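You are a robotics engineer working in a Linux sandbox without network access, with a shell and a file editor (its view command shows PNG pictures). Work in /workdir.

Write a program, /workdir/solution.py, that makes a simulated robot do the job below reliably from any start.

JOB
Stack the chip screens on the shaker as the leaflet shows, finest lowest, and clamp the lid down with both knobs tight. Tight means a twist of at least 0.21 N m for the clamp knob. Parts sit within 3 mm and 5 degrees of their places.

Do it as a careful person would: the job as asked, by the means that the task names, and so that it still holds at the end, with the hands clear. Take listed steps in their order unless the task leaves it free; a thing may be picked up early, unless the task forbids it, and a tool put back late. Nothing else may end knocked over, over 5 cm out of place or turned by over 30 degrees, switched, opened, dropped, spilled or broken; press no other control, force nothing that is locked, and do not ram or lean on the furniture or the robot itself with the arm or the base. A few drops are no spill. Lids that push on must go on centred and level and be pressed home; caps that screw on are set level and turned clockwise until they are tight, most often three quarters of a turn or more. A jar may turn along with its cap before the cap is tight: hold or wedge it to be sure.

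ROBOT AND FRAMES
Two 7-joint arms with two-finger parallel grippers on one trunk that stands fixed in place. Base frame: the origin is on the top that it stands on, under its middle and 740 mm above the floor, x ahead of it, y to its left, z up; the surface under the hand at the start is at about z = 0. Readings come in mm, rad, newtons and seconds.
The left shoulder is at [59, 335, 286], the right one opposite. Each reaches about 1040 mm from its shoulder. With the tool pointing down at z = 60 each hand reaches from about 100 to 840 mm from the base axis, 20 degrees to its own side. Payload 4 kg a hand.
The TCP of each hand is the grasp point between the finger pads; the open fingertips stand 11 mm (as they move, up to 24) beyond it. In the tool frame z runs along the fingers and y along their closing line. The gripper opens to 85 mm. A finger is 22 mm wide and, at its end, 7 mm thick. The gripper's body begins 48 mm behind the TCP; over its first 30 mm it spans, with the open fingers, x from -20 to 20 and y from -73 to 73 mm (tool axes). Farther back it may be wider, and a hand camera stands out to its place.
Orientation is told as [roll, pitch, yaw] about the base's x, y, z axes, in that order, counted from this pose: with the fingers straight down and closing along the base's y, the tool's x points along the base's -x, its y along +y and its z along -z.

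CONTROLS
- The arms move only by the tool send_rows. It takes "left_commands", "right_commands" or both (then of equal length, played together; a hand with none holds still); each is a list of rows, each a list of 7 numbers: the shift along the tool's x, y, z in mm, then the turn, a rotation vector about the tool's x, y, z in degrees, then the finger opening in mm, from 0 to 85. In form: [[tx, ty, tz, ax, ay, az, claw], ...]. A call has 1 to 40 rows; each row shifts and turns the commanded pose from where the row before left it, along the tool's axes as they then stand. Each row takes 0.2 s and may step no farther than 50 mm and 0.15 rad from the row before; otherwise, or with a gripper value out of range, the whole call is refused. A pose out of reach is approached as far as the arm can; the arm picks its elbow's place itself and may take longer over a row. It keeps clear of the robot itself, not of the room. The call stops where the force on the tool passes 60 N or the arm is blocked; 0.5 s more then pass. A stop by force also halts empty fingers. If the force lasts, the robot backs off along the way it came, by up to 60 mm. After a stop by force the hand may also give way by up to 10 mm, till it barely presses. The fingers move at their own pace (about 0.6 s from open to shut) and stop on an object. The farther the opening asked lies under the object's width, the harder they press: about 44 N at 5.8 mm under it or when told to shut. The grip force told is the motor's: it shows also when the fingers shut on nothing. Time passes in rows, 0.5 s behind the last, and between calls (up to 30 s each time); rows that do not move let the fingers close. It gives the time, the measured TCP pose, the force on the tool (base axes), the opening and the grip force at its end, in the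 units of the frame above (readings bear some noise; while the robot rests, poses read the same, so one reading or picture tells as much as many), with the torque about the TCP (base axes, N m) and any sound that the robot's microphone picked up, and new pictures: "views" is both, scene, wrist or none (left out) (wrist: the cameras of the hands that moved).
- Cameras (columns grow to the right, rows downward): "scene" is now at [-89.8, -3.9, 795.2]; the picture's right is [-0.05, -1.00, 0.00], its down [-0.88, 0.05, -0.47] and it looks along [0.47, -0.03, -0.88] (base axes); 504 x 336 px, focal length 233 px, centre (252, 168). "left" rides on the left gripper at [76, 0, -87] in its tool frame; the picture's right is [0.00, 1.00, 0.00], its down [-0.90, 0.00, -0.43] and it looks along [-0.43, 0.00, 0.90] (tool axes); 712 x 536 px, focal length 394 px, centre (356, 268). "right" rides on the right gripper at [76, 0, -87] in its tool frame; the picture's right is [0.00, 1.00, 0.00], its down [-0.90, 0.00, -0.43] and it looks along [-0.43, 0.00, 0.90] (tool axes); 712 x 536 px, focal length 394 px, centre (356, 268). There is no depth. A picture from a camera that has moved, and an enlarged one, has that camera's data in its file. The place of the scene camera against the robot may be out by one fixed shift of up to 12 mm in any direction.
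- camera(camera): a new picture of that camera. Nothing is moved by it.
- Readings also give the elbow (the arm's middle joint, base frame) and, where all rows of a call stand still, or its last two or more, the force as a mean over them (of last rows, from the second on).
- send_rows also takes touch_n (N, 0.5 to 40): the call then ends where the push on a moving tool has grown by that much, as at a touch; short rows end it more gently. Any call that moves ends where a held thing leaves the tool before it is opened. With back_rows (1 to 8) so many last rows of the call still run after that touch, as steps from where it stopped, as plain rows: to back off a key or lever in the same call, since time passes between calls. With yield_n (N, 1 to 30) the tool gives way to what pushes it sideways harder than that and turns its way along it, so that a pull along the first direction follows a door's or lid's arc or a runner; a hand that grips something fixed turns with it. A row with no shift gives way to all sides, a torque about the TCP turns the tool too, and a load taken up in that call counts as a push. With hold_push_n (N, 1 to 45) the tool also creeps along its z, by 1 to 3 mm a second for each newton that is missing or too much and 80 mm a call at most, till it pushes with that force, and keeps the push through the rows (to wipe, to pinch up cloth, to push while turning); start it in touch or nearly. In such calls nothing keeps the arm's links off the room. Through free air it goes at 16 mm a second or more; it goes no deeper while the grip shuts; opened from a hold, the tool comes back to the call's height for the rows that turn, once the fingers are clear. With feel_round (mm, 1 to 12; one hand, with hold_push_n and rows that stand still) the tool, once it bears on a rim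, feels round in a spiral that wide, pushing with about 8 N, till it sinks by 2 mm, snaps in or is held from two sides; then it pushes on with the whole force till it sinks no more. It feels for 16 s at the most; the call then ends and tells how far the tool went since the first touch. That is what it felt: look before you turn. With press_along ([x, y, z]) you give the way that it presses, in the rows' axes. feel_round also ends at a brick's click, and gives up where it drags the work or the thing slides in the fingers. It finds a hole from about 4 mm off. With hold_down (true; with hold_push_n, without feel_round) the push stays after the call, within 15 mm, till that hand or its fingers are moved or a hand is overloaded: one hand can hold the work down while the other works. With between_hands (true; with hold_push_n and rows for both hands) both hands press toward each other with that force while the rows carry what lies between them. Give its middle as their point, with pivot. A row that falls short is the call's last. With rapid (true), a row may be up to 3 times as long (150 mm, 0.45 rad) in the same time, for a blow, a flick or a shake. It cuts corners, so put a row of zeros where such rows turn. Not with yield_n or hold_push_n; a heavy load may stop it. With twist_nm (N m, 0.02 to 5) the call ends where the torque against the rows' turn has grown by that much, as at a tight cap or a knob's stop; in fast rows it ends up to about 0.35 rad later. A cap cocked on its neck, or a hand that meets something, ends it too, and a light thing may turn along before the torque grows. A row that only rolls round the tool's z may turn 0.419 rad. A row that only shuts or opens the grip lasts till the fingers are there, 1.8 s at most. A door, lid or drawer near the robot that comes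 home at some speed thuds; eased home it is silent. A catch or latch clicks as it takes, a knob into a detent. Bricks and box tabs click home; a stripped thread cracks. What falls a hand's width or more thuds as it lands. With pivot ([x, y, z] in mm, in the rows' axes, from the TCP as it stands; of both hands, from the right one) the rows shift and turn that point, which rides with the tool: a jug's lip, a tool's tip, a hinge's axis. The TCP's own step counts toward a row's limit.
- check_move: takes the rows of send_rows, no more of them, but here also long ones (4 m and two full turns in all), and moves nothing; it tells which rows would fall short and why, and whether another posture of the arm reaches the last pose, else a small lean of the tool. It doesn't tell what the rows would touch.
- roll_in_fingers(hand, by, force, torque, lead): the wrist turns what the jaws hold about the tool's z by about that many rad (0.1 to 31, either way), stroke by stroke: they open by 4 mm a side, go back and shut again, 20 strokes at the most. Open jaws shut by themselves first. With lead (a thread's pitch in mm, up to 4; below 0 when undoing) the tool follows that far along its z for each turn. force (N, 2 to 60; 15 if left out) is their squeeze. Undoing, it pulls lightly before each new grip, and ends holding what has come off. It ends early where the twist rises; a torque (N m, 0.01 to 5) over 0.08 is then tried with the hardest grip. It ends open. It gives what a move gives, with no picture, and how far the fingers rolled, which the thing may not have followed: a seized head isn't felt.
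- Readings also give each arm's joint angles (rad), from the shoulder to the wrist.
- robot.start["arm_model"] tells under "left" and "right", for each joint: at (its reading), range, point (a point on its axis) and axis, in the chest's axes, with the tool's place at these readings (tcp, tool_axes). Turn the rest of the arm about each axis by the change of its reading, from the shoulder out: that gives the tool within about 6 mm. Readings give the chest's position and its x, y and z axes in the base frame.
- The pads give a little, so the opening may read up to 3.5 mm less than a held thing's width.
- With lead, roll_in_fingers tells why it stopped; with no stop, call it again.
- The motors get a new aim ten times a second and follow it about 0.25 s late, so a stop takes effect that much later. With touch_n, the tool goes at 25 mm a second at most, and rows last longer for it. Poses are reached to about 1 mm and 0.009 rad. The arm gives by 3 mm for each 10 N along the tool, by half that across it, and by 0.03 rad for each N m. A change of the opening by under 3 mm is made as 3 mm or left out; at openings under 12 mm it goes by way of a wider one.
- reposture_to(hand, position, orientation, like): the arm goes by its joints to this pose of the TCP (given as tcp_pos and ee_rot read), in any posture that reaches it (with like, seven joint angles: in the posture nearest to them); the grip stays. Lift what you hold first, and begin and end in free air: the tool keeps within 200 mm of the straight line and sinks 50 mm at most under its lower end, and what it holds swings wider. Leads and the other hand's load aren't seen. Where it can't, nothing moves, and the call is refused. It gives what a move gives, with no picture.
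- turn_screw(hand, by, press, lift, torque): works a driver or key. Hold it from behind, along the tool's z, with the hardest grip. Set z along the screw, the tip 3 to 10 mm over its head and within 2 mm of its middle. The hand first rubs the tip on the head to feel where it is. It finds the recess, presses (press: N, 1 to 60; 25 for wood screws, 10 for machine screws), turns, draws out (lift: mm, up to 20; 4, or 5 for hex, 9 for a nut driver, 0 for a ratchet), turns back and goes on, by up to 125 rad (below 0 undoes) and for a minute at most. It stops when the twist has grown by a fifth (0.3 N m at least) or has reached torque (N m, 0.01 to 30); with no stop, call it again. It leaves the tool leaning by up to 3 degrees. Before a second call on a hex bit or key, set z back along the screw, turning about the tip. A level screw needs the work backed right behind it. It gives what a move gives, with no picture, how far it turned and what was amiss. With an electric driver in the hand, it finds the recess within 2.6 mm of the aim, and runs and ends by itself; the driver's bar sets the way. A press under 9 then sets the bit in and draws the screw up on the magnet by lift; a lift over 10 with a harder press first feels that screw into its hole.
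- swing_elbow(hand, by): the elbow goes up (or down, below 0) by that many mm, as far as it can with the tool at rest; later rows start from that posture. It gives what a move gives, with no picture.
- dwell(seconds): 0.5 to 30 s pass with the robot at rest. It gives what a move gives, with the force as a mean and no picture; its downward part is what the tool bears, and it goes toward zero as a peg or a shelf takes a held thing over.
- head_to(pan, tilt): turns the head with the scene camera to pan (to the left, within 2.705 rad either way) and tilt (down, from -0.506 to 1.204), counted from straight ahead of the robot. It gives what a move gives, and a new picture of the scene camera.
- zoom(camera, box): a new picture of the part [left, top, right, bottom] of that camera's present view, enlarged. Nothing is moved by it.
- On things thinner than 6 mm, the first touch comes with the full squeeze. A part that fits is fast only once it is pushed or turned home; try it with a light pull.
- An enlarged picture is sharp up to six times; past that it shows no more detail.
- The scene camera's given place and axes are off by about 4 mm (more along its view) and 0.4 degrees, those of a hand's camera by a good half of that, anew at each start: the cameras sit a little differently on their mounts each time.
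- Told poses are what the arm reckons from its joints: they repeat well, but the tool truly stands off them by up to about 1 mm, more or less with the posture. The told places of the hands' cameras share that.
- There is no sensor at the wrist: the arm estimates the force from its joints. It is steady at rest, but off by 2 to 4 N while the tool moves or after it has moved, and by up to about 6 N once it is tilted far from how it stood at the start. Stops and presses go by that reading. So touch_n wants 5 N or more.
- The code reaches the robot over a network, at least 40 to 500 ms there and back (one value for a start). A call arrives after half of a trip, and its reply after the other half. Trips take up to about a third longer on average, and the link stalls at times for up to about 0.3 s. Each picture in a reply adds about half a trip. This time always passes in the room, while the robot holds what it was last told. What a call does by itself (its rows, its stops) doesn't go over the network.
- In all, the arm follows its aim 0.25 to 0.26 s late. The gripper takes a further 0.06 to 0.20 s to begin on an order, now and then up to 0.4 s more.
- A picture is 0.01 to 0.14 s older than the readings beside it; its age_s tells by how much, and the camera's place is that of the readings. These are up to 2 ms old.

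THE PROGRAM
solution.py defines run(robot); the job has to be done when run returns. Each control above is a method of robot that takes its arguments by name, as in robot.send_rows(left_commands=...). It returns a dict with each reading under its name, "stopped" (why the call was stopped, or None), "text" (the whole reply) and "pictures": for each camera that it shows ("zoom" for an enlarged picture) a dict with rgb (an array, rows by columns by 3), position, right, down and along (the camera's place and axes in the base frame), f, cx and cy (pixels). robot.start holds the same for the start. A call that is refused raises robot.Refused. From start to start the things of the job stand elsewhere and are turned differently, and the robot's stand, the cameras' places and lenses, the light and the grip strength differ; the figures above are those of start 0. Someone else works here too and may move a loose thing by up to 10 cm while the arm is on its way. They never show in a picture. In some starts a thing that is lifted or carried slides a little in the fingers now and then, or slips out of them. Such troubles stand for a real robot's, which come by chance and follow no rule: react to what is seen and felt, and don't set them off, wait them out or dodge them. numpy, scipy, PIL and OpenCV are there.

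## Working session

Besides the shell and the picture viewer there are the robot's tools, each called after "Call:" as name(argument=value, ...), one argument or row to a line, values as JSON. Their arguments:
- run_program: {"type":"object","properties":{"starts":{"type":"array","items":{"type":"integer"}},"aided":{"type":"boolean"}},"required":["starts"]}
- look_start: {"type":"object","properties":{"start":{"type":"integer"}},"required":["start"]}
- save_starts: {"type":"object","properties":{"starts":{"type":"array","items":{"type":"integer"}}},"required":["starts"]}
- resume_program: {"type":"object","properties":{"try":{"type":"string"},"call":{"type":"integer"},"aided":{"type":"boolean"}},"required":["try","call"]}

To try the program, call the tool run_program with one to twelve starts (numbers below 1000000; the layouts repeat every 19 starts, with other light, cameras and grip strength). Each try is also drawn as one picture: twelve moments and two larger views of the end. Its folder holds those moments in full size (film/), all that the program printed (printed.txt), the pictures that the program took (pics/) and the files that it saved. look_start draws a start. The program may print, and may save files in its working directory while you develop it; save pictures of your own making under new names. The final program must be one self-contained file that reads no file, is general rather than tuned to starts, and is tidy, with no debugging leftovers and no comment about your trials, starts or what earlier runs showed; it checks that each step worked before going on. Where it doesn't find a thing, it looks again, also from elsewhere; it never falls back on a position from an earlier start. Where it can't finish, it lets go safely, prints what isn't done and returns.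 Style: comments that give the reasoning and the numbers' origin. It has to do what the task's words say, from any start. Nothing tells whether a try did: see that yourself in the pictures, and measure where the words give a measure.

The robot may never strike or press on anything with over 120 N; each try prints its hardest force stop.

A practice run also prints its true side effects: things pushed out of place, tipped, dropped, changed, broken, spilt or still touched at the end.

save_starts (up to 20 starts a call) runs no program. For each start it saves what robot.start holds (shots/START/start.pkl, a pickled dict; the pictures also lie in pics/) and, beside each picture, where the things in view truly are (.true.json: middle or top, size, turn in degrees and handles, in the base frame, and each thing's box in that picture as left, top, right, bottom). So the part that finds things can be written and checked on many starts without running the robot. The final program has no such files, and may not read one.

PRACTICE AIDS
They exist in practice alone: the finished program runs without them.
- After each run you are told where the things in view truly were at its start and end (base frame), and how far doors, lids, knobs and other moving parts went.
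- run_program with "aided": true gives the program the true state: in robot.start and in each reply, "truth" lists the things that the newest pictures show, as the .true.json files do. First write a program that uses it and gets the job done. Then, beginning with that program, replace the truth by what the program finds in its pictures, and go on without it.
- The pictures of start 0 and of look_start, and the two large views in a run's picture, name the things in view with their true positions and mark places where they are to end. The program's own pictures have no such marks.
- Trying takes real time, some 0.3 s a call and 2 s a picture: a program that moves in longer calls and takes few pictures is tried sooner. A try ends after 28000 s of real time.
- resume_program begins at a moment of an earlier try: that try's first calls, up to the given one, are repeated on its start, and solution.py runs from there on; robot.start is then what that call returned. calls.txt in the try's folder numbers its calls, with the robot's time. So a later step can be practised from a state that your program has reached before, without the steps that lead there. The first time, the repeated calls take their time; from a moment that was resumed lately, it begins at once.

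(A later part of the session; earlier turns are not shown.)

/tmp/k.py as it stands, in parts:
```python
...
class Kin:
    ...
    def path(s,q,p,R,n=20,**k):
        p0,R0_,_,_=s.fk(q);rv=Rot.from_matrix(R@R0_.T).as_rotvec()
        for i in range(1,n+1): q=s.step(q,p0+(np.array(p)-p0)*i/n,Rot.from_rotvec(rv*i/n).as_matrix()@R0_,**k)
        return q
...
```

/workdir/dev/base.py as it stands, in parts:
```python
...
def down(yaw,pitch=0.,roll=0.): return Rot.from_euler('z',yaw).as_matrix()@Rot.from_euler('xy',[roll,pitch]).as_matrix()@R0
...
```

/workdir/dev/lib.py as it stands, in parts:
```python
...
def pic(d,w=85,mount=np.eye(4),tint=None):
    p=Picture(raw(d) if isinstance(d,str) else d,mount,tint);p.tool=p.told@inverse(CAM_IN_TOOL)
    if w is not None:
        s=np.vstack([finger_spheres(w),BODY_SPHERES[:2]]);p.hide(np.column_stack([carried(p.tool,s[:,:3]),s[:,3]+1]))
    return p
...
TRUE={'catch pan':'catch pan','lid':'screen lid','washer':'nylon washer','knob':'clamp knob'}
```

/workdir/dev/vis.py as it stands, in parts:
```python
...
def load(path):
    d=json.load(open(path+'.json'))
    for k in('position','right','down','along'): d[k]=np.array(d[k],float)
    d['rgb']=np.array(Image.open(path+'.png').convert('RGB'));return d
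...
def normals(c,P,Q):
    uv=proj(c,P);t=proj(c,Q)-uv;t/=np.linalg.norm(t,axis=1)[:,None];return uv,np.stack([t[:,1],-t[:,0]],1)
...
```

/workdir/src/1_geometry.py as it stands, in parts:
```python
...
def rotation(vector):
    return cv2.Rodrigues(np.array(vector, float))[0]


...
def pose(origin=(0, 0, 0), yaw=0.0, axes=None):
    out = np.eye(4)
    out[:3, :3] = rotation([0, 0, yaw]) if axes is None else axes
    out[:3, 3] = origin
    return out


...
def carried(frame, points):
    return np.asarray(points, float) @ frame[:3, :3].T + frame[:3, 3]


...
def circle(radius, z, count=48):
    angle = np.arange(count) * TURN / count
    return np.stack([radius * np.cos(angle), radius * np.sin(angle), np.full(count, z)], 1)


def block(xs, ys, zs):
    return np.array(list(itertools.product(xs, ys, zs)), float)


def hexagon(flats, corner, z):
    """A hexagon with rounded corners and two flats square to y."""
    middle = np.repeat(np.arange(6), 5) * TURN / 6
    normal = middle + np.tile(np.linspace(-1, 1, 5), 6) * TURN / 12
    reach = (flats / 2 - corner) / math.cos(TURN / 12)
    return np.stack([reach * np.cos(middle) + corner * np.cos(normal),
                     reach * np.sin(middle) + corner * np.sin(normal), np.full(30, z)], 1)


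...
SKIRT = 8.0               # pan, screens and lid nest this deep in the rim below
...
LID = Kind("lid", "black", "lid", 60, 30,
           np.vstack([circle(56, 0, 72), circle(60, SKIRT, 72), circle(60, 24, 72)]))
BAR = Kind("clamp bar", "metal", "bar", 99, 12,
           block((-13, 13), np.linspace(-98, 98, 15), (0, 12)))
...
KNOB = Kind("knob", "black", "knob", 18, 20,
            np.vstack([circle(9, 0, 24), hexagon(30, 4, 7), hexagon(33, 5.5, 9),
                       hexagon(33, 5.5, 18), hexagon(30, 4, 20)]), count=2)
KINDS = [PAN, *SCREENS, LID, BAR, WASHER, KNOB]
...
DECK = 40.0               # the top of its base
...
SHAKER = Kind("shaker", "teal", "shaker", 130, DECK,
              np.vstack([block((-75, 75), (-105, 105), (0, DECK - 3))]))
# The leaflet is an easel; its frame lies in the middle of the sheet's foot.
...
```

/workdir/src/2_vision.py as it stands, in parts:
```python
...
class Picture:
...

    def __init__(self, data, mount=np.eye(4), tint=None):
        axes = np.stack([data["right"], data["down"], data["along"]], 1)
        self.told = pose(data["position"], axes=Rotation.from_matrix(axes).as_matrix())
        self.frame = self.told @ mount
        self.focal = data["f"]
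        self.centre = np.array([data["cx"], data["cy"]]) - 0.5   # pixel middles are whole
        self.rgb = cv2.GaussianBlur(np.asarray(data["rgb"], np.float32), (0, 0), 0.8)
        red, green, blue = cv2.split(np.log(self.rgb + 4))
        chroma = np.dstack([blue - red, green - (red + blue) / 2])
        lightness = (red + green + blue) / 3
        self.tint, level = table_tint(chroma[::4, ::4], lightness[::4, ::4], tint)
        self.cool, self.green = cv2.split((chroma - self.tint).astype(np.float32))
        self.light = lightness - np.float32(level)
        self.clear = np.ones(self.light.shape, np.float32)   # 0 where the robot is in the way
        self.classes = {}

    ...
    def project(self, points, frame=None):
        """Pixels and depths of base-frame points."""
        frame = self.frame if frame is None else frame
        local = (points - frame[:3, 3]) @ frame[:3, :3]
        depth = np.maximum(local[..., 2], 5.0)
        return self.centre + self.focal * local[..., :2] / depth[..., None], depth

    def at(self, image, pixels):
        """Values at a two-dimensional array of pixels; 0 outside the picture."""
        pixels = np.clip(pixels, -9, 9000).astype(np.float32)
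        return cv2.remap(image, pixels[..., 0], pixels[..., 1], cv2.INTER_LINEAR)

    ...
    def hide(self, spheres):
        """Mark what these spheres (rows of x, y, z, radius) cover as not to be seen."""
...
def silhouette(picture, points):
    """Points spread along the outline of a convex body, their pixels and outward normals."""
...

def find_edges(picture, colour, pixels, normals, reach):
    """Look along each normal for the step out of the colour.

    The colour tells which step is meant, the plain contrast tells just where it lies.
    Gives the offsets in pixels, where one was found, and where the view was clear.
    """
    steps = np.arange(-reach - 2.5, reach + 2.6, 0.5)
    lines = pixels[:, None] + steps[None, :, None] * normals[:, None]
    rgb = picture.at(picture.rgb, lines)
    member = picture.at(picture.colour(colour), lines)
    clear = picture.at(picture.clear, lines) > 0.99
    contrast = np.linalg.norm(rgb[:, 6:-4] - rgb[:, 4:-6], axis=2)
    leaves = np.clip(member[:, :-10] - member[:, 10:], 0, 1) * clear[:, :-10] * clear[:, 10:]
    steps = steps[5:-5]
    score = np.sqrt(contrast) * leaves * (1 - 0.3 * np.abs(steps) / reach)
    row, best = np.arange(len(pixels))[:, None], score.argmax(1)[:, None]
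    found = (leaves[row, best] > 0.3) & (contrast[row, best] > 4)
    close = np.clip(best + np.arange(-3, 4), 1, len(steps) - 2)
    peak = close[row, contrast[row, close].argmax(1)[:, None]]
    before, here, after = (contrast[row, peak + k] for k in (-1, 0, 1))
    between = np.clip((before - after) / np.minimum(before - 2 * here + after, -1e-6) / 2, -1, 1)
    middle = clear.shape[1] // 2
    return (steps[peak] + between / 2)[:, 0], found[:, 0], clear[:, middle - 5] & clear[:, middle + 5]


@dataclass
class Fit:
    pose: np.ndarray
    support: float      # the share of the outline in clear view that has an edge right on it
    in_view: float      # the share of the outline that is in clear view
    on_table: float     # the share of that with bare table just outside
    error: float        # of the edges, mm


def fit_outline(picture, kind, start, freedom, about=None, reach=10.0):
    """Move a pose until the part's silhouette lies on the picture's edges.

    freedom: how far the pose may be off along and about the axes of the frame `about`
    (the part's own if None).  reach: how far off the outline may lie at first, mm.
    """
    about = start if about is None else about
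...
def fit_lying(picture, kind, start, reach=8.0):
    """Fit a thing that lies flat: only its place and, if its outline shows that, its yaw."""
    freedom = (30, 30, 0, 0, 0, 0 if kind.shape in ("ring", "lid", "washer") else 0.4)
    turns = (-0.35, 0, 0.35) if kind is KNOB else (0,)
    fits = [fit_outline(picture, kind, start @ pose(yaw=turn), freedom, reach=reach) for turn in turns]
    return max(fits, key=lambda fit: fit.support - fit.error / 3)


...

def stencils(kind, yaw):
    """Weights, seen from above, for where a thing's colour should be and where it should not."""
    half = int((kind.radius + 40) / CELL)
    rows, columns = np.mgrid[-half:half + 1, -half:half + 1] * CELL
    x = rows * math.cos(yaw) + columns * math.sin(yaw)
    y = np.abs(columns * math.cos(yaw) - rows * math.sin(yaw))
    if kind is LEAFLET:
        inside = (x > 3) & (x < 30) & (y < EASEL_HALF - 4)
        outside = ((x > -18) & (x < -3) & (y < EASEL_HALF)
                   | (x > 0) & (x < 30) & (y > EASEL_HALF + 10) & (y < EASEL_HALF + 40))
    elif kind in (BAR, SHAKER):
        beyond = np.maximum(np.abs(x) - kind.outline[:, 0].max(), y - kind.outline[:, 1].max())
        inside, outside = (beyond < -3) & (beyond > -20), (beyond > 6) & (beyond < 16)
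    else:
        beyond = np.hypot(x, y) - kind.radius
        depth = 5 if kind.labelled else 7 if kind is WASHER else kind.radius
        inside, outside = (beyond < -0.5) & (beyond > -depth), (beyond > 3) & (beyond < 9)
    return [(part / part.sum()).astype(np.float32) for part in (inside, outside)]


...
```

```bash
cd /workdir; python3 - <<'E'
import re
s=open('src/1_geometry.py').read()
s=s.replace("np.vstack([circle(56, 0, 72), circle(60, SKIRT, 72), circle(60, 24, 72)]))","np.vstack([circle(56, 0, 72), circle(60, SKIRT, 72), circle(60, 30, 72)]))")
s=s.replace("""np.vstack([circle(9, 0, 24), hexagon(30, 4, 7), hexagon(33, 5.5, 9),
                       hexagon(33, 5.5, 18), hexagon(30, 4, 20)]), count=2)""","""np.vstack([circle(11, 0, 24), hexagon(31.2, 7, 7), hexagon(31.2, 7, 18.5),
                       hexagon(29, 6, 20)]), count=2)""")
s=s.replace('''def hexagon(flats''','''def rounded(half_x, half_y, corner, z):
    """A rectangle with rounded corners."""
    arc = circle(corner, z, 24)[:7] + (half_x - corner, half_y - corner, 0)
    return np.vstack([arc * (x, y, 1) for x in (-1, 1) for y in (-1, 1)])


def hexagon(flats''')
s=s.replace("np.vstack([block((-75, 75), (-105, 105), (0, DECK - 3))]))","np.vstack([rounded(75, 105, 8, 8), rounded(75, 105, 8, 32), rounded(70, 100, 5, DECK)]))")
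open('src/1_geometry.py','w').write(s)
E
python3 - <<'E'
import sys;sys.path.insert(0,'/workdir/dev')
from lib import *
for s in range(19):
    st=pickle.load(open(f'/workdir/shots/{s}/start.pkl','rb'))
    for side in('left','right'):
        p=pic(st['pictures'][side]);T=json.load(open(f'/workdir/shots/{s}/pics/000_{side}.true.json'))['things'];obs=[]
        for k in KINDS:
            if k is BAR: continue
            for t in T:
                if t['name']==TRUE.get(k.name,k.name):
                    true=pose((*t['centre'][:2],0),np.radians(t['yaw']));f=fit_lying(p,k,true)
                    if f.in_view>.9 and f.support>.5:
                        c=np.array([0,0,k.height*.6]);obs.append((carried(true,c),p.project(carried(f.pose,c))[0]))
        if len(obs)<6: continue
        X=np.array([o[0] for o in obs]);U=np.array([o[1] for o in obs])
        def res(x,sf,sk):
            u=p.project(X,p.frame@pose(x[:3]*2.5,axes=rotation(x[3:6]*.004)))[0]-p.centre;r2=(u**2).sum(1)[:,None]/394**2
            return np.r_[((u*(1+sf*x[6]+sk*x[7]*r2)+p.centre-U)/.4).ravel(),x]
        out=[]
        for sf,sk in((0,0),(.03,0),(0,.05),(.03,.05)):
            r=least_squares(res,np.zeros(8),args=(sf,sk));out.append('c%.1f f%.3f k%.3f z%.1f'%(2*r.cost,sf*r.x[6],sk*r.x[7],2.5*r.x[2]))
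        print(s,side[0],p.focal,len(obs),' | '.join(out))
E
```

```text
3 r 393.6 6 c13.1 f0.000 k0.000 z0.0 | c12.6 f-0.003 k0.000 z1.5 | c12.4 f0.000 k0.005 z-0.9 | c11.6 f-0.004 k0.006 z0.9
5 l 393.6 6 c5.0 f0.000 k0.000 z1.6 | c4.9 f0.002 k0.000 z0.8 | c5.0 f0.000 k0.001 z1.5 | c4.9 f0.002 k-0.001 z0.8
7 r 393.6 6 c4.8 f0.000 k0.000 z-0.4 | c4.8 f-0.001 k0.000 z0.1 | c4.8 f0.000 k0.001 z-0.5 | c4.8 f-0.001 k0.001 z0.0
8 r 393.6 6 c28.1 f0.000 k0.000 z-2.5 | c22.8 f-0.011 k0.000 z2.5 | c26.5 f0.000 k-0.011 z-0.8 | c22.7 f-0.010 k-0.004 z2.8
10 r 393.6 6 c26.3 f0.000 k0.000 z3.4 | c26.2 f0.001 k0.000 z3.0 | c25.9 f-0.000 k-0.004 z4.0 | c25.7 f0.003 k-0.005 z3.1
11 r 393.6 6 c4.1 f0.000 k0.000 z-1.7 | c3.0 f-0.004 k0.000 z0.4 | c4.0 f0.000 k0.001 z-2.0 | c2.9 f-0.004 k0.001 z0.2
12 r 393.6 6 c37.7 f0.000 k0.000 z-0.2 | c37.6 f-0.002 k0.000 z0.5 | c33.1 f0.000 k0.012 z-2.6 | c32.5 f-0.004 k0.013 z-1.1
```

```bash
cd /workdir; cat > src/1_geometry.py <<'E'
"""Stack the chip screens on the shaker as the leaflet shows, and clamp the lid down.

The leaflet's order: catch pan; blue, green, yellow and red screen (finest first, size
labels to the front); lid; clamp bar; two washers; two knobs.

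The hand cameras find every part by its colour and fit its outline.  The right hand,
whose camera is first calibrated on the shaker, does all the fitting together.  A part
that it cannot take in a useful grip is first put down on a free spot, by either hand.
Each part is measured on the table, in the fingers and in its place.

Units are mm, rad, N and s; a pose is a 4 x 4 matrix in the base frame.
"""
import itertools
import math
from dataclasses import dataclass, field

import cv2
import numpy as np
from scipy.optimize import least_squares
from scipy.spatial.transform import Rotation

QUARTER = math.pi / 2
TURN = 2 * math.pi


class Setback(Exception):
    """A step did not work; it may be tried again."""


class GiveUp(Exception):
    """The job cannot be finished."""


# ---------------------------------------------------------------- poses

TOOL_DOWN = np.diag([-1.0, 1.0, -1.0])   # the tool's axes at roll = pitch = yaw = 0


def rotation(vector):
    return cv2.Rodrigues(np.array(vector, float))[0]


def rotation_vector(matrix):
    return cv2.Rodrigues(np.array(matrix[:3, :3]))[0][:, 0]


def pose(origin=(0, 0, 0), yaw=0.0, axes=None):
    out = np.eye(4)
    out[:3, :3] = rotation([0, 0, yaw]) if axes is None else axes
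    out[:3, 3] = origin
    return out


def told_pose(origin, axes):
    """A pose from three axes as the robot tells them, rounded and so not quite square."""
    return pose(origin, axes=Rotation.from_matrix(np.transpose(axes)).as_matrix())


def tool_pose(origin, yaw, lean=0.0):
    """Fingers down and camera looking toward yaw; lean tips the tool about its closing line."""
    return pose(origin, axes=rotation([0, 0, yaw]) @ rotation([0, lean, 0]) @ TOOL_DOWN)


def inverse(frame):
    return pose(-frame[:3, :3].T @ frame[:3, 3], axes=frame[:3, :3].T)


def carried(frame, points):
    return np.asarray(points, float) @ frame[:3, :3].T + frame[:3, 3]


def shifted(frame, shift):
    return pose(frame[:3, 3] + shift, axes=frame[:3, :3])


def raised(frame, by):
    return shifted(frame, (0, 0, by))


def at_height(frame, z):
    return raised(frame, z - frame[2, 3])


def heading(frame):
    """The yaw of a part or a tool, told by its y axis."""
    return math.atan2(-frame[0, 1], frame[1, 1])


def tilt(frame):
    return math.acos(np.clip(frame[2, 2], -1, 1))


def apart(a, b):
    """The distance of two poses, seen from above."""
    return math.dist(a[:2, 3], b[:2, 3])


def mismatch(a, b):
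    """The distance and the angle between two poses."""
    return math.dist(a[:3, 3], b[:3, 3]), np.linalg.norm(rotation_vector(inverse(a) @ b))


def in_steps(path, pace, turn_pace=0.14):
    """The poses after a path's first, filled in so that no step is longer than the paces."""
    poses = []
    for start, end in zip(path, path[1:]):
        shift, turn = end[:3, 3] - start[:3, 3], rotation_vector(inverse(start) @ end)
        count = math.ceil(max(np.linalg.norm(shift) / pace, np.linalg.norm(turn) / turn_pace))
        poses += [pose(start[:3, 3] + shift * k / count, axes=start[:3, :3] @ rotation(turn * k / count))
                  for k in range(1, count + 1)]
    return poses or [path[-1]]


def wrapped(angle, period=TURN):
    return (angle + period / 2) % period - period / 2


def ramp(value, zero, one):
    return np.clip((value - zero) / (one - zero), 0, 1)


def circle(radius, z, count=48):
    angle = np.arange(count) * TURN / count
    return np.stack([radius * np.cos(angle), radius * np.sin(angle), np.full(count, z)], 1)


def block(xs, ys, zs):
    return np.array(list(itertools.product(xs, ys, zs)), float)


def rounded(half_x, half_y, corner, z):
    """A rectangle with rounded corners."""
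    arc = circle(corner, z, 24)[:7] + (half_x - corner, half_y - corner, 0)
    return np.vstack([arc * (x, y, 1) for x in (-1, 1) for y in (-1, 1)])


def hexagon(flats, corner, z):
    """A hexagon with rounded corners and two flats square to y."""
    middle = np.repeat(np.arange(6), 5) * TURN / 6
    normal = middle + np.tile(np.linspace(-1, 1, 5), 6) * TURN / 12
    reach = (flats / 2 - corner) / math.cos(TURN / 12)
    return np.stack([reach * np.cos(middle) + corner * np.cos(normal),
                     reach * np.sin(middle) + corner * np.sin(normal), np.full(30, z)], 1)


# ---------------------------------------------------------------- the parts
# Sizes are measured from calibrated close-ups.  A part's frame lies in the middle of its
# underside with z up; a screen's label faces its -x, and the bar lies along its y.

@dataclass(frozen=True)
class Grasp:
    width: float          # of what comes between the pads
    height: float         # of the TCP over the part's underside; the tips are 24 mm lower
    yaws: tuple           # of the tool, in degrees
    offsets: tuple = (0,)  # of the TCP from the part's middle, along the closing line

    @property
    def opening(self):
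        """For the approach: 10 mm to spare on either side."""
        return self.width + 20


@dataclass(frozen=True, eq=False)
class Kind:
    name: str
    colour: str
    radius: float         # of the footprint
    height: float
    outline: np.ndarray   # points whose convex hull is the silhouette
    solids: tuple         # lower and upper corners, as (radius, z) or as (x, y, z)
    grasp: Grasp = None
    count: int = 1
    round: bool = True
    labelled: bool = False
    holes: tuple = ()     # outlines of holes in its top


ROD_Y, ROD_TOP = 82.0, 244.0
SKIRT = 8.0               # pan, screens and lid nest this deep in the rim below
ANY_YAW = tuple(range(0, 360, 15))


def tray(height):
    return np.vstack([circle(56, 0, 72), circle(60, SKIRT, 72), circle(60, height, 72)])


# At 120 mm the pan and the screens are too wide for the jaws, so they go by their wall.
TRAY_SOLIDS = (((56, 0), (60, 36)), ((0, 0), (60, 9)))
BY_WALL = Grasp(4, 40, ANY_YAW, (-58.2, 58.2))
PAN = Kind("catch pan", "grey", 60, 36, tray(36), TRAY_SOLIDS, BY_WALL)
SCREENS = [Kind(colour + " screen", colour, 60, 36, tray(36), TRAY_SOLIDS, BY_WALL, labelled=True)
           for colour in ("blue", "green", "yellow", "red")]
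LID = Kind("lid", "black", 60, 30, tray(30), (((0, 0), (60, 30)),), Grasp(26, 38, ANY_YAW))
BAR = Kind("clamp bar", "metal", 99, 12, block((-13, 13), np.linspace(-98, 98, 15), (0, 12)),
           (((-13, -98, 0), (13, 98, 12)),), Grasp(26, 26, (90, 270)), round=False,
           holes=tuple(circle(4.8, 12) + (0, y, 0) for y in (-ROD_Y, ROD_Y)))
WASHER = Kind("washer", "orange", 12, 6, np.vstack([circle(12, 0.2), circle(12, 5.9)]),
              (((0, 0), (12, 6)),), Grasp(24, 25.5, ANY_YAW), count=2)
KNOB = Kind("knob", "black", 17, 20,
            np.vstack([circle(11, 0, 24), hexagon(31.2, 7, 7), hexagon(31.2, 7, 18.5), hexagon(29, 6, 20)]),
            (((0, 0), (18, 20)),), Grasp(33, 32, tuple(range(0, 360, 60))), count=2, round=False)
KINDS = [PAN, *SCREENS, LID, BAR, WASHER, KNOB]

# The shaker's frame lies on the table under the seat ring; its label faces -x.
DECK = 40.0               # the top of its base
SEAT_RING = np.vstack([circle(64, DECK, 72), circle(64, DECK + 8, 72)])
BOLTS = [np.vstack([circle(4.8, DECK + 2, 18), circle(4.8, DECK + 4, 18)]) + (x, y, 0)
         for x in (-60, 60) for y in (-90, 90)]
ROD_TIPS = [circle(4, ROD_TOP - 1, 24) + (0, y, 0) for y in (-ROD_Y, ROD_Y)]
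SHAKER = Kind("shaker", "teal", 130, DECK,
              np.vstack([rounded(75, 105, 8, 8), rounded(75, 105, 8, 32), rounded(70, 100, 5, DECK)]),
              (((-75, -105, 0), (75, 105, DECK + 4)), ((0, 0), (64, DECK + 8)),
               *(((-4, y - 4, 0), (4, y + 4, ROD_TOP)) for y in (-ROD_Y, ROD_Y))), round=False)

# The leaflet leans on an easel; its frame lies in the middle of the sheet's foot.
EASEL_DEPTH, EASEL_HEIGHT, EASEL_HALF = 193.0, 265.0, 210.0
LEAFLET = Kind("leaflet", "paper", EASEL_HALF, EASEL_HEIGHT,
               np.vstack([block([0], (-EASEL_HALF, EASEL_HALF), [0]),
                          block([EASEL_DEPTH], (-EASEL_HALF, EASEL_HALF), [EASEL_HEIGHT])]),
               tuple(((EASEL_DEPTH * k / 24, -EASEL_HALF, 0),
                      (EASEL_DEPTH, EASEL_HALF, EASEL_HEIGHT * (k + 1) / 24)) for k in range(24)),
               round=False)

# The places in the leaflet's order, as kind, y and z in the shaker's frame.  Each tray
# raises the stack by its height less the skirt; the bar lies on the lid's boss.
LID_Z = DECK + 5 * (PAN.height - SKIRT)
BAR_Z = LID_Z + LID.height
WASHER_Z = BAR_Z + BAR.height
KNOB_Z = WASHER_Z + WASHER.height
PLACES = ([(kind, 0, DECK + k * (PAN.height - SKIRT)) for k, kind in enumerate([PAN, *SCREENS, LID])]
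          + [(BAR, 0, BAR_Z)] + [(WASHER, y, WASHER_Z) for y in (-ROD_Y, ROD_Y)]
          + [(KNOB, y, KNOB_Z) for y in (-ROD_Y, ROD_Y)])


# ---------------------------------------------------------------- the robot's bulk
# Spheres are rows of x, y, z and radius.

CAMERA = np.array([76.0, 0.0, -87.0])   # in the tool's frame
WRIST = 310.0                           # from the TCP back to the wrist's pivot


def fingertip(opening):
    """How far the tips stand beyond the TCP: they swing on 57 mm links, 11 (open) to 24."""
    return math.sqrt(57.0 ** 2 - (opening / 2 - 5) ** 2) - 32.7


def gripper_spheres(opening):
    """The fingers with their links, and the housing, in the tool's frame."""
    gap, tip = opening / 2, fingertip(opening)
    knuckle = np.array([gap + 19, tip - 52])
    link = np.array([55 + opening / 12, -63 - opening * 0.28])
    side = [(x, gap + 4, tip - 4, 4) for x in (-7, 0, 7)] + [(0, 22, -70, 24)]
    for x in (-6, 6):
        side += [(x, gap + 7, tip - back, 7) for back in (13, 24, 35)]
        side += [(x, *(knuckle + share * (link - knuckle)), 14) for share in (0, 0.5, 1)]
        side += [(x, gap / 2 + 8, tip / 2 - 58, 14)]
    return np.vstack([side, np.multiply(side, (1, -1, 1, 1))])


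WRIST_SPHERES = np.array(
    [(-42, 0, -100, 22), (0, 0, -WRIST, 55)] + [(0, 0, -z, 41) for z in range(110, 290, 35)]
    + [(82, 0, -102, 26), (55, 0, -112, 12)]                 # the camera and its strut
    + [(55, y, -152, 24) for y in (-28, 0, 28)], float)      # the module behind it

# The trunk's foot, plate and pole, and the columns under the shoulders, in the base frame.
STAND_SOLIDS = (((0, 0), (52, 130)), ((-80, -45, 80), (62, 45, 125)), ((0, 0), (32, 900)))
COLUMN_SOLIDS = (((0, 0), (50, 345)),)


def placed_spheres(frame, spheres):
    return np.column_stack([carried(frame, spheres[:, :3]), spheres[:, 3]])
E
python3 - <<'E'
s=open('/workdir/src/2_vision.py').read()
s=s.replace('''    def __init__(self, data, mount=np.eye(4), tint=None):
        axes = np.stack([data["right"], data["down"], data["along"]], 1)
        self.told = pose(data["position"], axes=Rotation.from_matrix(axes).as_matrix())
''','''    def __init__(self, data, mount, tint):
        self.told = told_pose(data["position"], [data["right"], data["down"], data["along"]])
''')
old=s[s.index('def find_edges'):s.index('def stencils')]
new='''def find_edges(picture, colour, pixels, normals, reach):
    """Look along each normal for the step out of the colour (with None, for any step).

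    The colour tells which step is meant, the plain contrast tells just where it lies.
    Gives the offsets in pixels, where one was found, and where the view was clear.
    """
    steps = np.arange(-reach - 2.5, reach + 2.6, 0.5)
    lines = pixels[:, None] + steps[None, :, None] * normals[:, None]
    rgb = picture.at(picture.rgb, lines)
    clear = picture.at(picture.clear, lines) > 0.99
    contrast = np.linalg.norm(rgb[:, 6:-4] - rgb[:, 4:-6], axis=2)
    leaves = 1.0 * clear[:, :-10] * clear[:, 10:]
    if colour:
        member = picture.at(picture.colour(colour), lines)
        leaves *= np.clip(member[:, :-10] - member[:, 10:], 0, 1)
    steps = steps[5:-5]
    score = np.sqrt(contrast) * leaves * (1 - 0.3 * np.abs(steps) / reach)
    row, best = np.arange(len(pixels))[:, None], score.argmax(1)[:, None]
    found = (leaves[row, best] > 0.3) & (contrast[row, best] > (4 if colour else 9))
    close = np.clip(best + np.arange(-3, 4), 1, len(steps) - 2)
    peak = close[row, contrast[row, close].argmax(1)[:, None]]
    before, here, after = (contrast[row, peak + k] for k in (-1, 0, 1))
    between = np.clip((before - after) / np.minimum(before - 2 * here + after, -1e-6) / 2, -1, 1)
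    middle = clear.shape[1] // 2
    return (steps[peak] + between / 2)[:, 0], found[:, 0], clear[:, middle - 5] & clear[:, middle + 5]


class Edges:
    """What a picture shows along the outlines of a part at a given pose."""

    def __init__(self, picture, kind, where, reach):
        """reach: how far to look to either side, in mm (2.5 pixels at the least)."""
        lines = [silhouette(picture, carried(where, points)) for points in (kind.outline, *kind.holes)]
        self.spots, self.pixels, self.normals = map(np.concatenate, zip(*lines))
        self.depth = picture.project(self.spots)[1]
        self.scale = picture.focal / np.median(self.depth)   # pixels to the mm
        self.window = max(2.5, round(reach * self.scale))
        colours = [kind.colour] + [None] * len(kind.holes)
        seen = [find_edges(picture, colour, *line[1:], self.window) for colour, line in zip(colours, lines)]
        self.offsets, self.found, self.clear = map(np.concatenate, zip(*seen))
        self.outer = np.arange(len(self.spots)) < len(lines[0][0])
        # Edges at a part's top are crisp; those at its foot are blurred by its shadow.
        self.blur = 1 + 1.5 * ramp(carried(inverse(where), self.spots)[:, 2] / kind.height, 0.8, 0.3)


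@dataclass
class Fit:
    pose: np.ndarray
    support: float      # the share of the outline in clear view that has an edge right on it
    in_view: float      # the share of the outline that is in clear view
    on_table: float     # the share of that with bare table just outside
    error: float        # of the edges, mm
    scale: float        # pixels to the mm

    @property
    def merit(self):
        return self.support - self.error / 3


def fit_outline(picture, kind, start, freedom, about=None, reach=10.0):
    """Move a pose until the part's silhouette lies on the picture's edges.

    freedom: how far the pose may be off along and about the axes of the frame `about`
    (the part's own if None).  reach: how far off the outline may lie at first, mm.
    """
    about = start if about is None else about
    freedom, change, now = np.array(freedom, float), np.zeros(6), start
    for share in (1, 0.8, 0.6, 0.4, 0.25, 0.15, 0, 0):
        edges = Edges(picture, kind, now, share * reach)
        found = edges.found
        if found.sum() < 8:
            break
        # How each pixel moves along its normal with a small shift and turn of the part.
        outward = np.sum(edges.normals * (edges.pixels - picture.centre), 1)
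        pull = np.column_stack([edges.normals * picture.focal, -outward]) / edges.depth[:, None]
        pull = pull @ picture.frame[:3, :3].T @ about[:3, :3]
        lever = carried(inverse(about), edges.spots) - change[:3]
        slopes = (np.hstack([pull, np.cross(lever, pull)]) * freedom)[found]
        offsets, step = edges.offsets[found], np.zeros(6)
        for tolerance in edges.window * np.array([1, 0.5, 0.25, 0.2]):
            # Neighbouring edges err alike, so some 10 of them count as one of 0.3 pixels.
            weighted = slopes.T / (edges.blur[found] * (1 + ((offsets - slopes @ step) / tolerance) ** 2)) ** 2
            step = np.linalg.solve(weighted @ slopes + np.eye(6),
                                   weighted @ offsets - change / np.maximum(freedom, 1e-9))
        change = change + step * freedom
        now = about @ pose(change[:3], axes=rotation(change[3:])) @ inverse(about) @ start
    return judge(picture, kind, now)


def judge(picture, kind, where):
    edges = Edges(picture, kind, where, 3.0)
    misfit = np.abs(edges.offsets) / edges.blur
    close = edges.found & edges.clear & (misfit < max(1.2, 0.7 * edges.scale))
    beside = edges.pixels + edges.normals * (4 + edges.scale)
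    outside = picture.at(picture.colour("table"), beside[None])[0][edges.clear & edges.outer]
    error = math.sqrt(np.mean(misfit[close] ** 2)) / edges.scale if close.any() else 9.0
    return Fit(where, close.sum() / max(edges.clear.sum(), 1), edges.clear.mean(),
               outside.sum() / max(len(outside), 1), error, edges.scale)


def fit_lying(picture, kind, start, reach=8.0):
    """Fit a thing that lies flat: its place and, if its outline shows that, its yaw."""
    level = pose(start[:3, 3], heading(start))
    # It may also seem to lie a little nearer or farther, by the camera's own error.
    freedom = (30, 30, 0.5, 0, 0, 0 if kind.round else 0.4)
    fits = [fit_outline(picture, kind, level @ pose(yaw=turn), freedom, reach=reach)
            for turn in ((-0.35, 0, 0.35) if kind is KNOB else (0,))]
    fit = max(fits, key=lambda fit: fit.merit)
    # Slide it along the line of sight back to its floor.
    sight = carried(fit.pose, (0, 0, kind.height)) - picture.frame[:3, 3]
    fit.pose = shifted(fit.pose, sight * (start[2, 3] - fit.pose[2, 3]) / min(sight[2], -50))
    return fit


# ---------------------------------------------------------------- finding things

'''
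s=s.replace(old,new)
open('/workdir/src/2_vision.py','w').write(s)
s=open('/workdir/dev/lib.py').read()
s=s.replace("s=np.vstack([finger_spheres(w),BODY_SPHERES[:2]]);p.hide(np.column_stack([carried(p.tool,s[:,:3]),s[:,3]+1]))","p.hide(placed_spheres(p.tool,gripper_spheres(w)+(0,0,0,2)))")
open('/workdir/dev/lib.py','w').write(s)
E
python3 /tmp/d.py
```

```text
0 l [-0.3   0.03] 
0 r [-0.22  0.04] FALSE catch pan [496. 385.] s0.89 v1.00 t1.00 | MISS catch pan s0.88 v1.00 t1.00 | shaker [414. -33.] 0 s0.67 v1.00 | leaflet [ 539. -236.] -0 s0.81 v0.61 | leaflet [ 539. -304.] 0 s0.54 v0.45
1 l [-0.19  0.04] shaker [ 415. -183.] -0 s0.71 v1.00
1 r [-0.21  0.03] shaker [ 413. -183.] -0 s0.97 v1.00 | leaflet [ 538. -393.] -0 s0.50 v0.55 | leaflet [ 538. -459.] -0 s0.49 v0.55 | leaflet [ 538. -326.] -0 s0.53 v0.43
2 l [-0.18  0.02] FALSE knob [745. 763.] s0.69 v0.54 t0.38 | shaker [415. -86.] -0 s0.69 v1.00 | leaflet [ 539. -222.] -0 s0.56 v0.26
2 r [-0.12  0.01] FALSE catch pan [517. 318.] s0.85 v1.00 t1.00 | MISS catch pan s0.85 v1.00 t1.00 | FALSE washer [ 368. -531.] s0.76 v0.77 t0.63 | shaker [416. -89.] -0 s0.89 v1.00 | leaflet [ 540. -304.] -0 s0.53 v0.66 | leaflet [ 539. -231.] 0 s0.41 v0.72 | leaflet [ 539. -191.] 1 s0.41 v0.69 | leaflet [ 540. -357.] 0 s0.51 v0.55
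3 l [-0.23  0.04] 
3 r [-0.23  0.03] shaker [414.  13.] 0 s0.90 v1.00 | leaflet [ 538. -188.] -0 s0.84 v0.53 | leaflet [ 539. -259.] 0 s0.63 v0.41
4 l [-0.25  0.02] 
4 r [-0.15  0.01] FALSE yellow screen [ 434. -363.] s0.90 v0.90 t0.95 | MISS yellow screen s0.93 v0.89 t0.96 | shaker [419.  18.] 0 s0.82 v1.00 | leaflet [ 538. -209.] 1 s0.78 v0.55 | leaflet [ 537. -150.] 1 s0.41 v0.56 | leaflet [ 539. -278.] 1 s0.50 v0.43
5 l [-0.3   0.02] shaker [415.   8.] 0 s0.79 v1.00 | leaflet [ 540. -126.] -0 s0.46 v0.38
5 r [-0.25  0.02] FALSE washer [ 464. -448.] s0.60 v0.65 t0.45 | shaker [419.  15.] -0 s0.84 v1.00 | leaflet [ 543. -181.] -0 s0.77 v0.51 | leaflet [ 543. -258.] -0 s0.54 v0.42 | leaflet [ 543. -124.] -0 s0.46 v0.48 | leaflet [543. -74.] -0 s0.53 v0.31
6 l [-0.23  0.03] shaker [ 417. -286.] -0 s0.63 v0.60
6 r [-0.34 -0.  ] shaker [ 413. -284.] -0 s0.79 v1.00 | leaflet [ 526. -459.] 2 s0.67 v0.45 | leaflet [ 529. -537.] 2 s0.50 v0.49 | leaflet [ 524. -405.] 2 s0.45 v0.47
7 l [-0.21  0.03] shaker [ 416. -185.] 0 s0.65 v1.00
7 r [-0.4 -0. ] FALSE yellow screen [ 372. -568.] s0.94 v0.72 t0.97 | MISS yellow screen s0.90 v0.69 t0.97 | shaker [ 416. -180.] -0 s0.82 v1.00 | leaflet [ 540. -380.] -0 s0.83 v0.56 | leaflet [ 540. -449.] -0 s0.50 v0.50 | leaflet [ 540. -320.] -0 s0.42 v0.57 | leaflet [ 540. -281.] -0 s0.43 v0.52
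8 l [-0.27  0.03] 
8 r [-0.24  0.03] MISS knob s1.00 v0.63 t1.00 | shaker [ 366. -336.] -0 s0.89 v1.00 | leaflet [ 490. -549.] -0 s0.48 v0.75
9 l [-0.29  0.04] leaflet [707. 516.] 0 s0.59 v0.30 | leaflet [707. 394.] 0 s0.56 v0.30
9 r [-0.31  0.03] shaker [366.  64.] 0 s0.72 v0.62 | leaflet [ 491. -147.] 0 s0.41 v0.70
10 l [-0.34  0.03] 
10 r [-0.3   0.04] shaker [416. -85.] 0 s0.84 v1.00 | leaflet [ 541. -300.] 0 s0.60 v0.51 | leaflet [ 541. -360.] 0 s0.59 v0.42 | leaflet [ 541. -229.] 0 s0.42 v0.55 | leaflet [ 540. -189.] 0 s0.42 v0.54
11 l [-0.2   0.01] shaker [415. -86.] -0 s0.95 v1.00 | leaflet [ 539. -220.] -0 s0.45 v0.38
11 r [-0.4  -0.01] FALSE washer [ 412. -369.] s0.60 v1.00 t0.43 | shaker [415. -85.] -0 s0.85 v1.00 | leaflet [ 538. -280.] -0 s0.88 v0.42 | leaflet [ 538. -360.] -0 s0.48 v0.52 | leaflet [ 539. -222.] -0 s0.66 v0.31 | leaflet [ 539. -168.] -0 s0.51 v0.33
12 l [-0.09  0.03] shaker [419. -84.] -0 s0.68 v1.00
12 r [-0.14  0.02] shaker [416. -86.] -0 s0.86 v1.00 | leaflet [ 540. -300.] -0 s0.56 v0.52 | leaflet [ 540. -360.] -0 s0.56 v0.42 | leaflet [ 540. -228.] -0 s0.44 v0.52 | leaflet [ 540. -188.] -0 s0.46 v0.47
13 l [-0.27  0.03] shaker [ 416. -189.] -0 s0.65 v0.93
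13 r [-0.18  0.05] FALSE washer [ 367. -537.] s0.65 v1.00 t0.52 | shaker [ 415. -188.] -0 s0.82 v1.00 | leaflet [ 534. -411.] 0 s0.73 v0.65 | leaflet [ 532. -484.] 2 s0.46 v0.56
14 l [-0.22  0.03] MISS green screen s0.55 v1.00 t0.97 | shaker [419.  65.] -0 s0.60 v0.90
14 r [-0.23  0.03] shaker [418.  65.] 0 s0.88 v1.00 | leaflet [ 542. -132.] 0 s0.78 v0.48 | leaflet [ 543. -208.] 0 s0.61 v0.38 | leaflet [542. -73.] 0 s0.46 v0.46 | leaflet [542. -13.] 0 s0.55 v0.30
15 l [-0.2   0.02] FALSE knob [ 374. -264.] s0.80 v0.67 t0.48 | shaker [364. -85.] -0 s0.64 v1.00
15 r [-0.14  0.03] shaker [365. -87.] 1 s0.85 v0.64 | leaflet [ 486. -273.] -0 s0.81 v0.51 | leaflet [ 485. -328.] -0 s0.53 v0.42
16 l [-0.15  0.02] shaker [ 413. -286.] 0 s0.81 v1.00 | leaflet [ 505. -406.] -4 s0.94 v0.28
16 r [-0.19  0.01] shaker [ 412. -282.] -0 s0.86 v1.00 | leaflet [ 504. -405.] -4 s0.62 v0.50 | leaflet [ 499. -468.] -4 s0.46 v0.60
17 l [-0.21  0.05] shaker [ 415. -385.] -0 s0.67 v0.66
17 r [-0.15  0.04] shaker [ 416. -380.] 0 s0.88 v1.00 | leaflet [ 541. -578.] 0 s0.63 v0.46 | leaflet [ 541. -654.] -0 s0.48 v0.54 | leaflet [ 541. -509.] 0 s0.54 v0.36
18 l [-0.18  0.03] 
18 r [-0.22  0.03] shaker [411. -86.] -0 s0.96 v1.00 | leaflet [ 524. -317.] -0 s0.80 v0.51 | leaflet [ 524. -265.] -0 s0.42 v0.54 | leaflet [ 524. -219.] -0 s0.48 v0.46 | leaflet [ 523. -385.] -0 s0.51 v0.41
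48.16473197937012 [[  0.27   0.6    0.38]
 [  0.8    0.75   0.71]
 [  3.34   1.     1.  ]
 [  8.1    1.     1.  ]
 [999.     1.     1.  ]]
```

```bash
cd /workdir; python3 - <<'E'
import sys;sys.path.insert(0,'/workdir/dev')
from lib import *
ALL=[]
for s in range(19):
    st=pickle.load(open(f'/workdir/shots/{s}/start.pkl','rb'))
    for side in('right',):
        p=pic(st['pictures'][side]);T=json.load(open(f'/workdir/shots/{s}/pics/000_{side}.true.json'))['things'];obs=[]
        for k in KINDS:
            if k is BAR: continue
            for t in T:
                if t['name']==TRUE.get(k.name,k.name):
                    true=pose((*t['centre'][:2],0),np.radians(t['yaw']));f=fit_lying(p,k,true)
                    if f.in_view>.65 and f.support>.7:
                        c=np.array([0,0,k.height]);obs.append((carried(true,c),p.project(carried(f.pose,c))[0],k.name))
        if len(obs)<5: continue
        X=np.array([o[0] for o in obs]);U=np.array([o[1] for o in obs])
        def res(x,sf,sk):
            u=p.project(X,p.frame@pose(x[:3]*2.5,axes=rotation(x[3:6]*.004)))[0]-p.centre;r2=(u**2).sum(1)[:,None]/394**2
            return np.r_[((u*(1+sf*x[6]+sk*x[7]*r2)+p.centre-U)/.4).ravel(),x]
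        out=[]
        for sf,sk in((0,0),(.03,0),(0,.05),(.03,.05)):
            r=least_squares(res,np.zeros(8),args=(sf,sk));out.append('c%.1f f%.3f k%.3f z%.1f'%(2*r.cost,sf*r.x[6],sk*r.x[7],2.5*r.x[2]))
        print(s,side[0],len(obs),' | '.join(out))
        if s in(0,2,4,7): print('   ',[(o[2][:4],(o[1]-p.centre).round().tolist(),(o[1]-p.project(o[0])[0]).round(1).tolist()) for o in obs])
E
```

```text
3 r 7 c14.1 f0.000 k0.000 z0.1 | c13.9 f-0.002 k0.000 z1.2 | c14.1 f-0.000 k0.000 z-0.0 | c13.8 f-0.002 k0.000 z1.1
4 r 5 c17.3 f0.000 k0.000 z-4.8 | c13.5 f-0.010 k0.000 z-0.2 | c15.0 f0.000 k-0.006 z-3.4 | c13.1 f-0.008 k-0.003 z-0.4
    [('catc', [321.0, 1.0], [1.1, -1.0]), ('yell', [-303.0, -63.0], [7.6, 3.4]), ('lid', [-151.0, -170.0], [4.1, 4.6]), ('wash', [153.0, -53.0], [1.5, 1.5]), ('wash', [90.0, 31.0], [2.5, 1.3])]
5 r 5 c22.7 f0.000 k0.000 z-5.5 | c17.0 f-0.013 k0.000 z-0.2 | c21.4 f0.000 k-0.009 z-4.0 | c16.8 f-0.015 k0.004 z-0.1
7 r 7 c6.9 f0.000 k0.000 z-0.8 | c6.9 f-0.001 k0.000 z-0.3 | c6.7 f0.000 k0.002 z-1.2 | c6.5 f-0.002 k0.003 z-0.4
    [('gree', [177.0, -41.0], [3.9, -0.2]), ('yell', [-329.0, -84.0], [5.1, -0.1]), ('lid', [-184.0, -55.0], [4.6, -0.5]), ('wash', [29.0, 13.0], [3.2, -0.2]), ('wash', [17.0, -153.0], [4.3, 0.4]), ('knob', [-234.0, -181.0], [5.5, 0.1]), ('knob', [-103.0, -157.0], [4.2, 0.2])]
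8 r 6 c35.0 f0.000 k0.000 z-4.8 | c24.5 f-0.015 k0.000 z2.4 | c31.0 f0.000 k-0.017 z-2.1 | c23.8 f-0.014 k-0.008 z2.8
10 r 6 c30.6 f0.000 k0.000 z3.6 | c30.6 f0.000 k0.000 z3.6 | c29.9 f0.000 k-0.005 z4.5 | c29.8 f0.002 k-0.006 z3.9
11 r 9 c55.8 f0.000 k0.000 z-1.9 | c55.5 f0.002 k0.000 z-3.1 | c52.5 f0.000 k0.005 z-3.4 | c52.1 f0.003 k0.005 z-4.6
12 r 6 c40.8 f0.000 k0.000 z-1.3 | c39.3 f-0.006 k0.000 z1.3 | c40.3 f0.000 k0.004 z-2.0 | c38.3 f-0.007 k0.005 z0.7
13 r 6 c26.0 f0.000 k0.000 z-6.0 | c21.8 f-0.010 k0.000 z-1.3 | c20.8 f0.000 k-0.011 z-4.0 | c18.6 f-0.007 k-0.009 z-0.8
14 r 5 c14.2 f0.000 k0.000 z-7.5 | c5.8 f-0.014 k0.000 z-1.8 | c12.1 f-0.000 k-0.006 z-6.1 | c5.3 f-0.013 k-0.003 z-1.5
16 r 5 c19.5 f0.000 k0.000 z-1.0 | c19.1 f-0.003 k0.000 z0.3 | c19.4 f0.000 k0.001 z-1.3 | c19.0 f-0.003 k0.002 z-0.0
```

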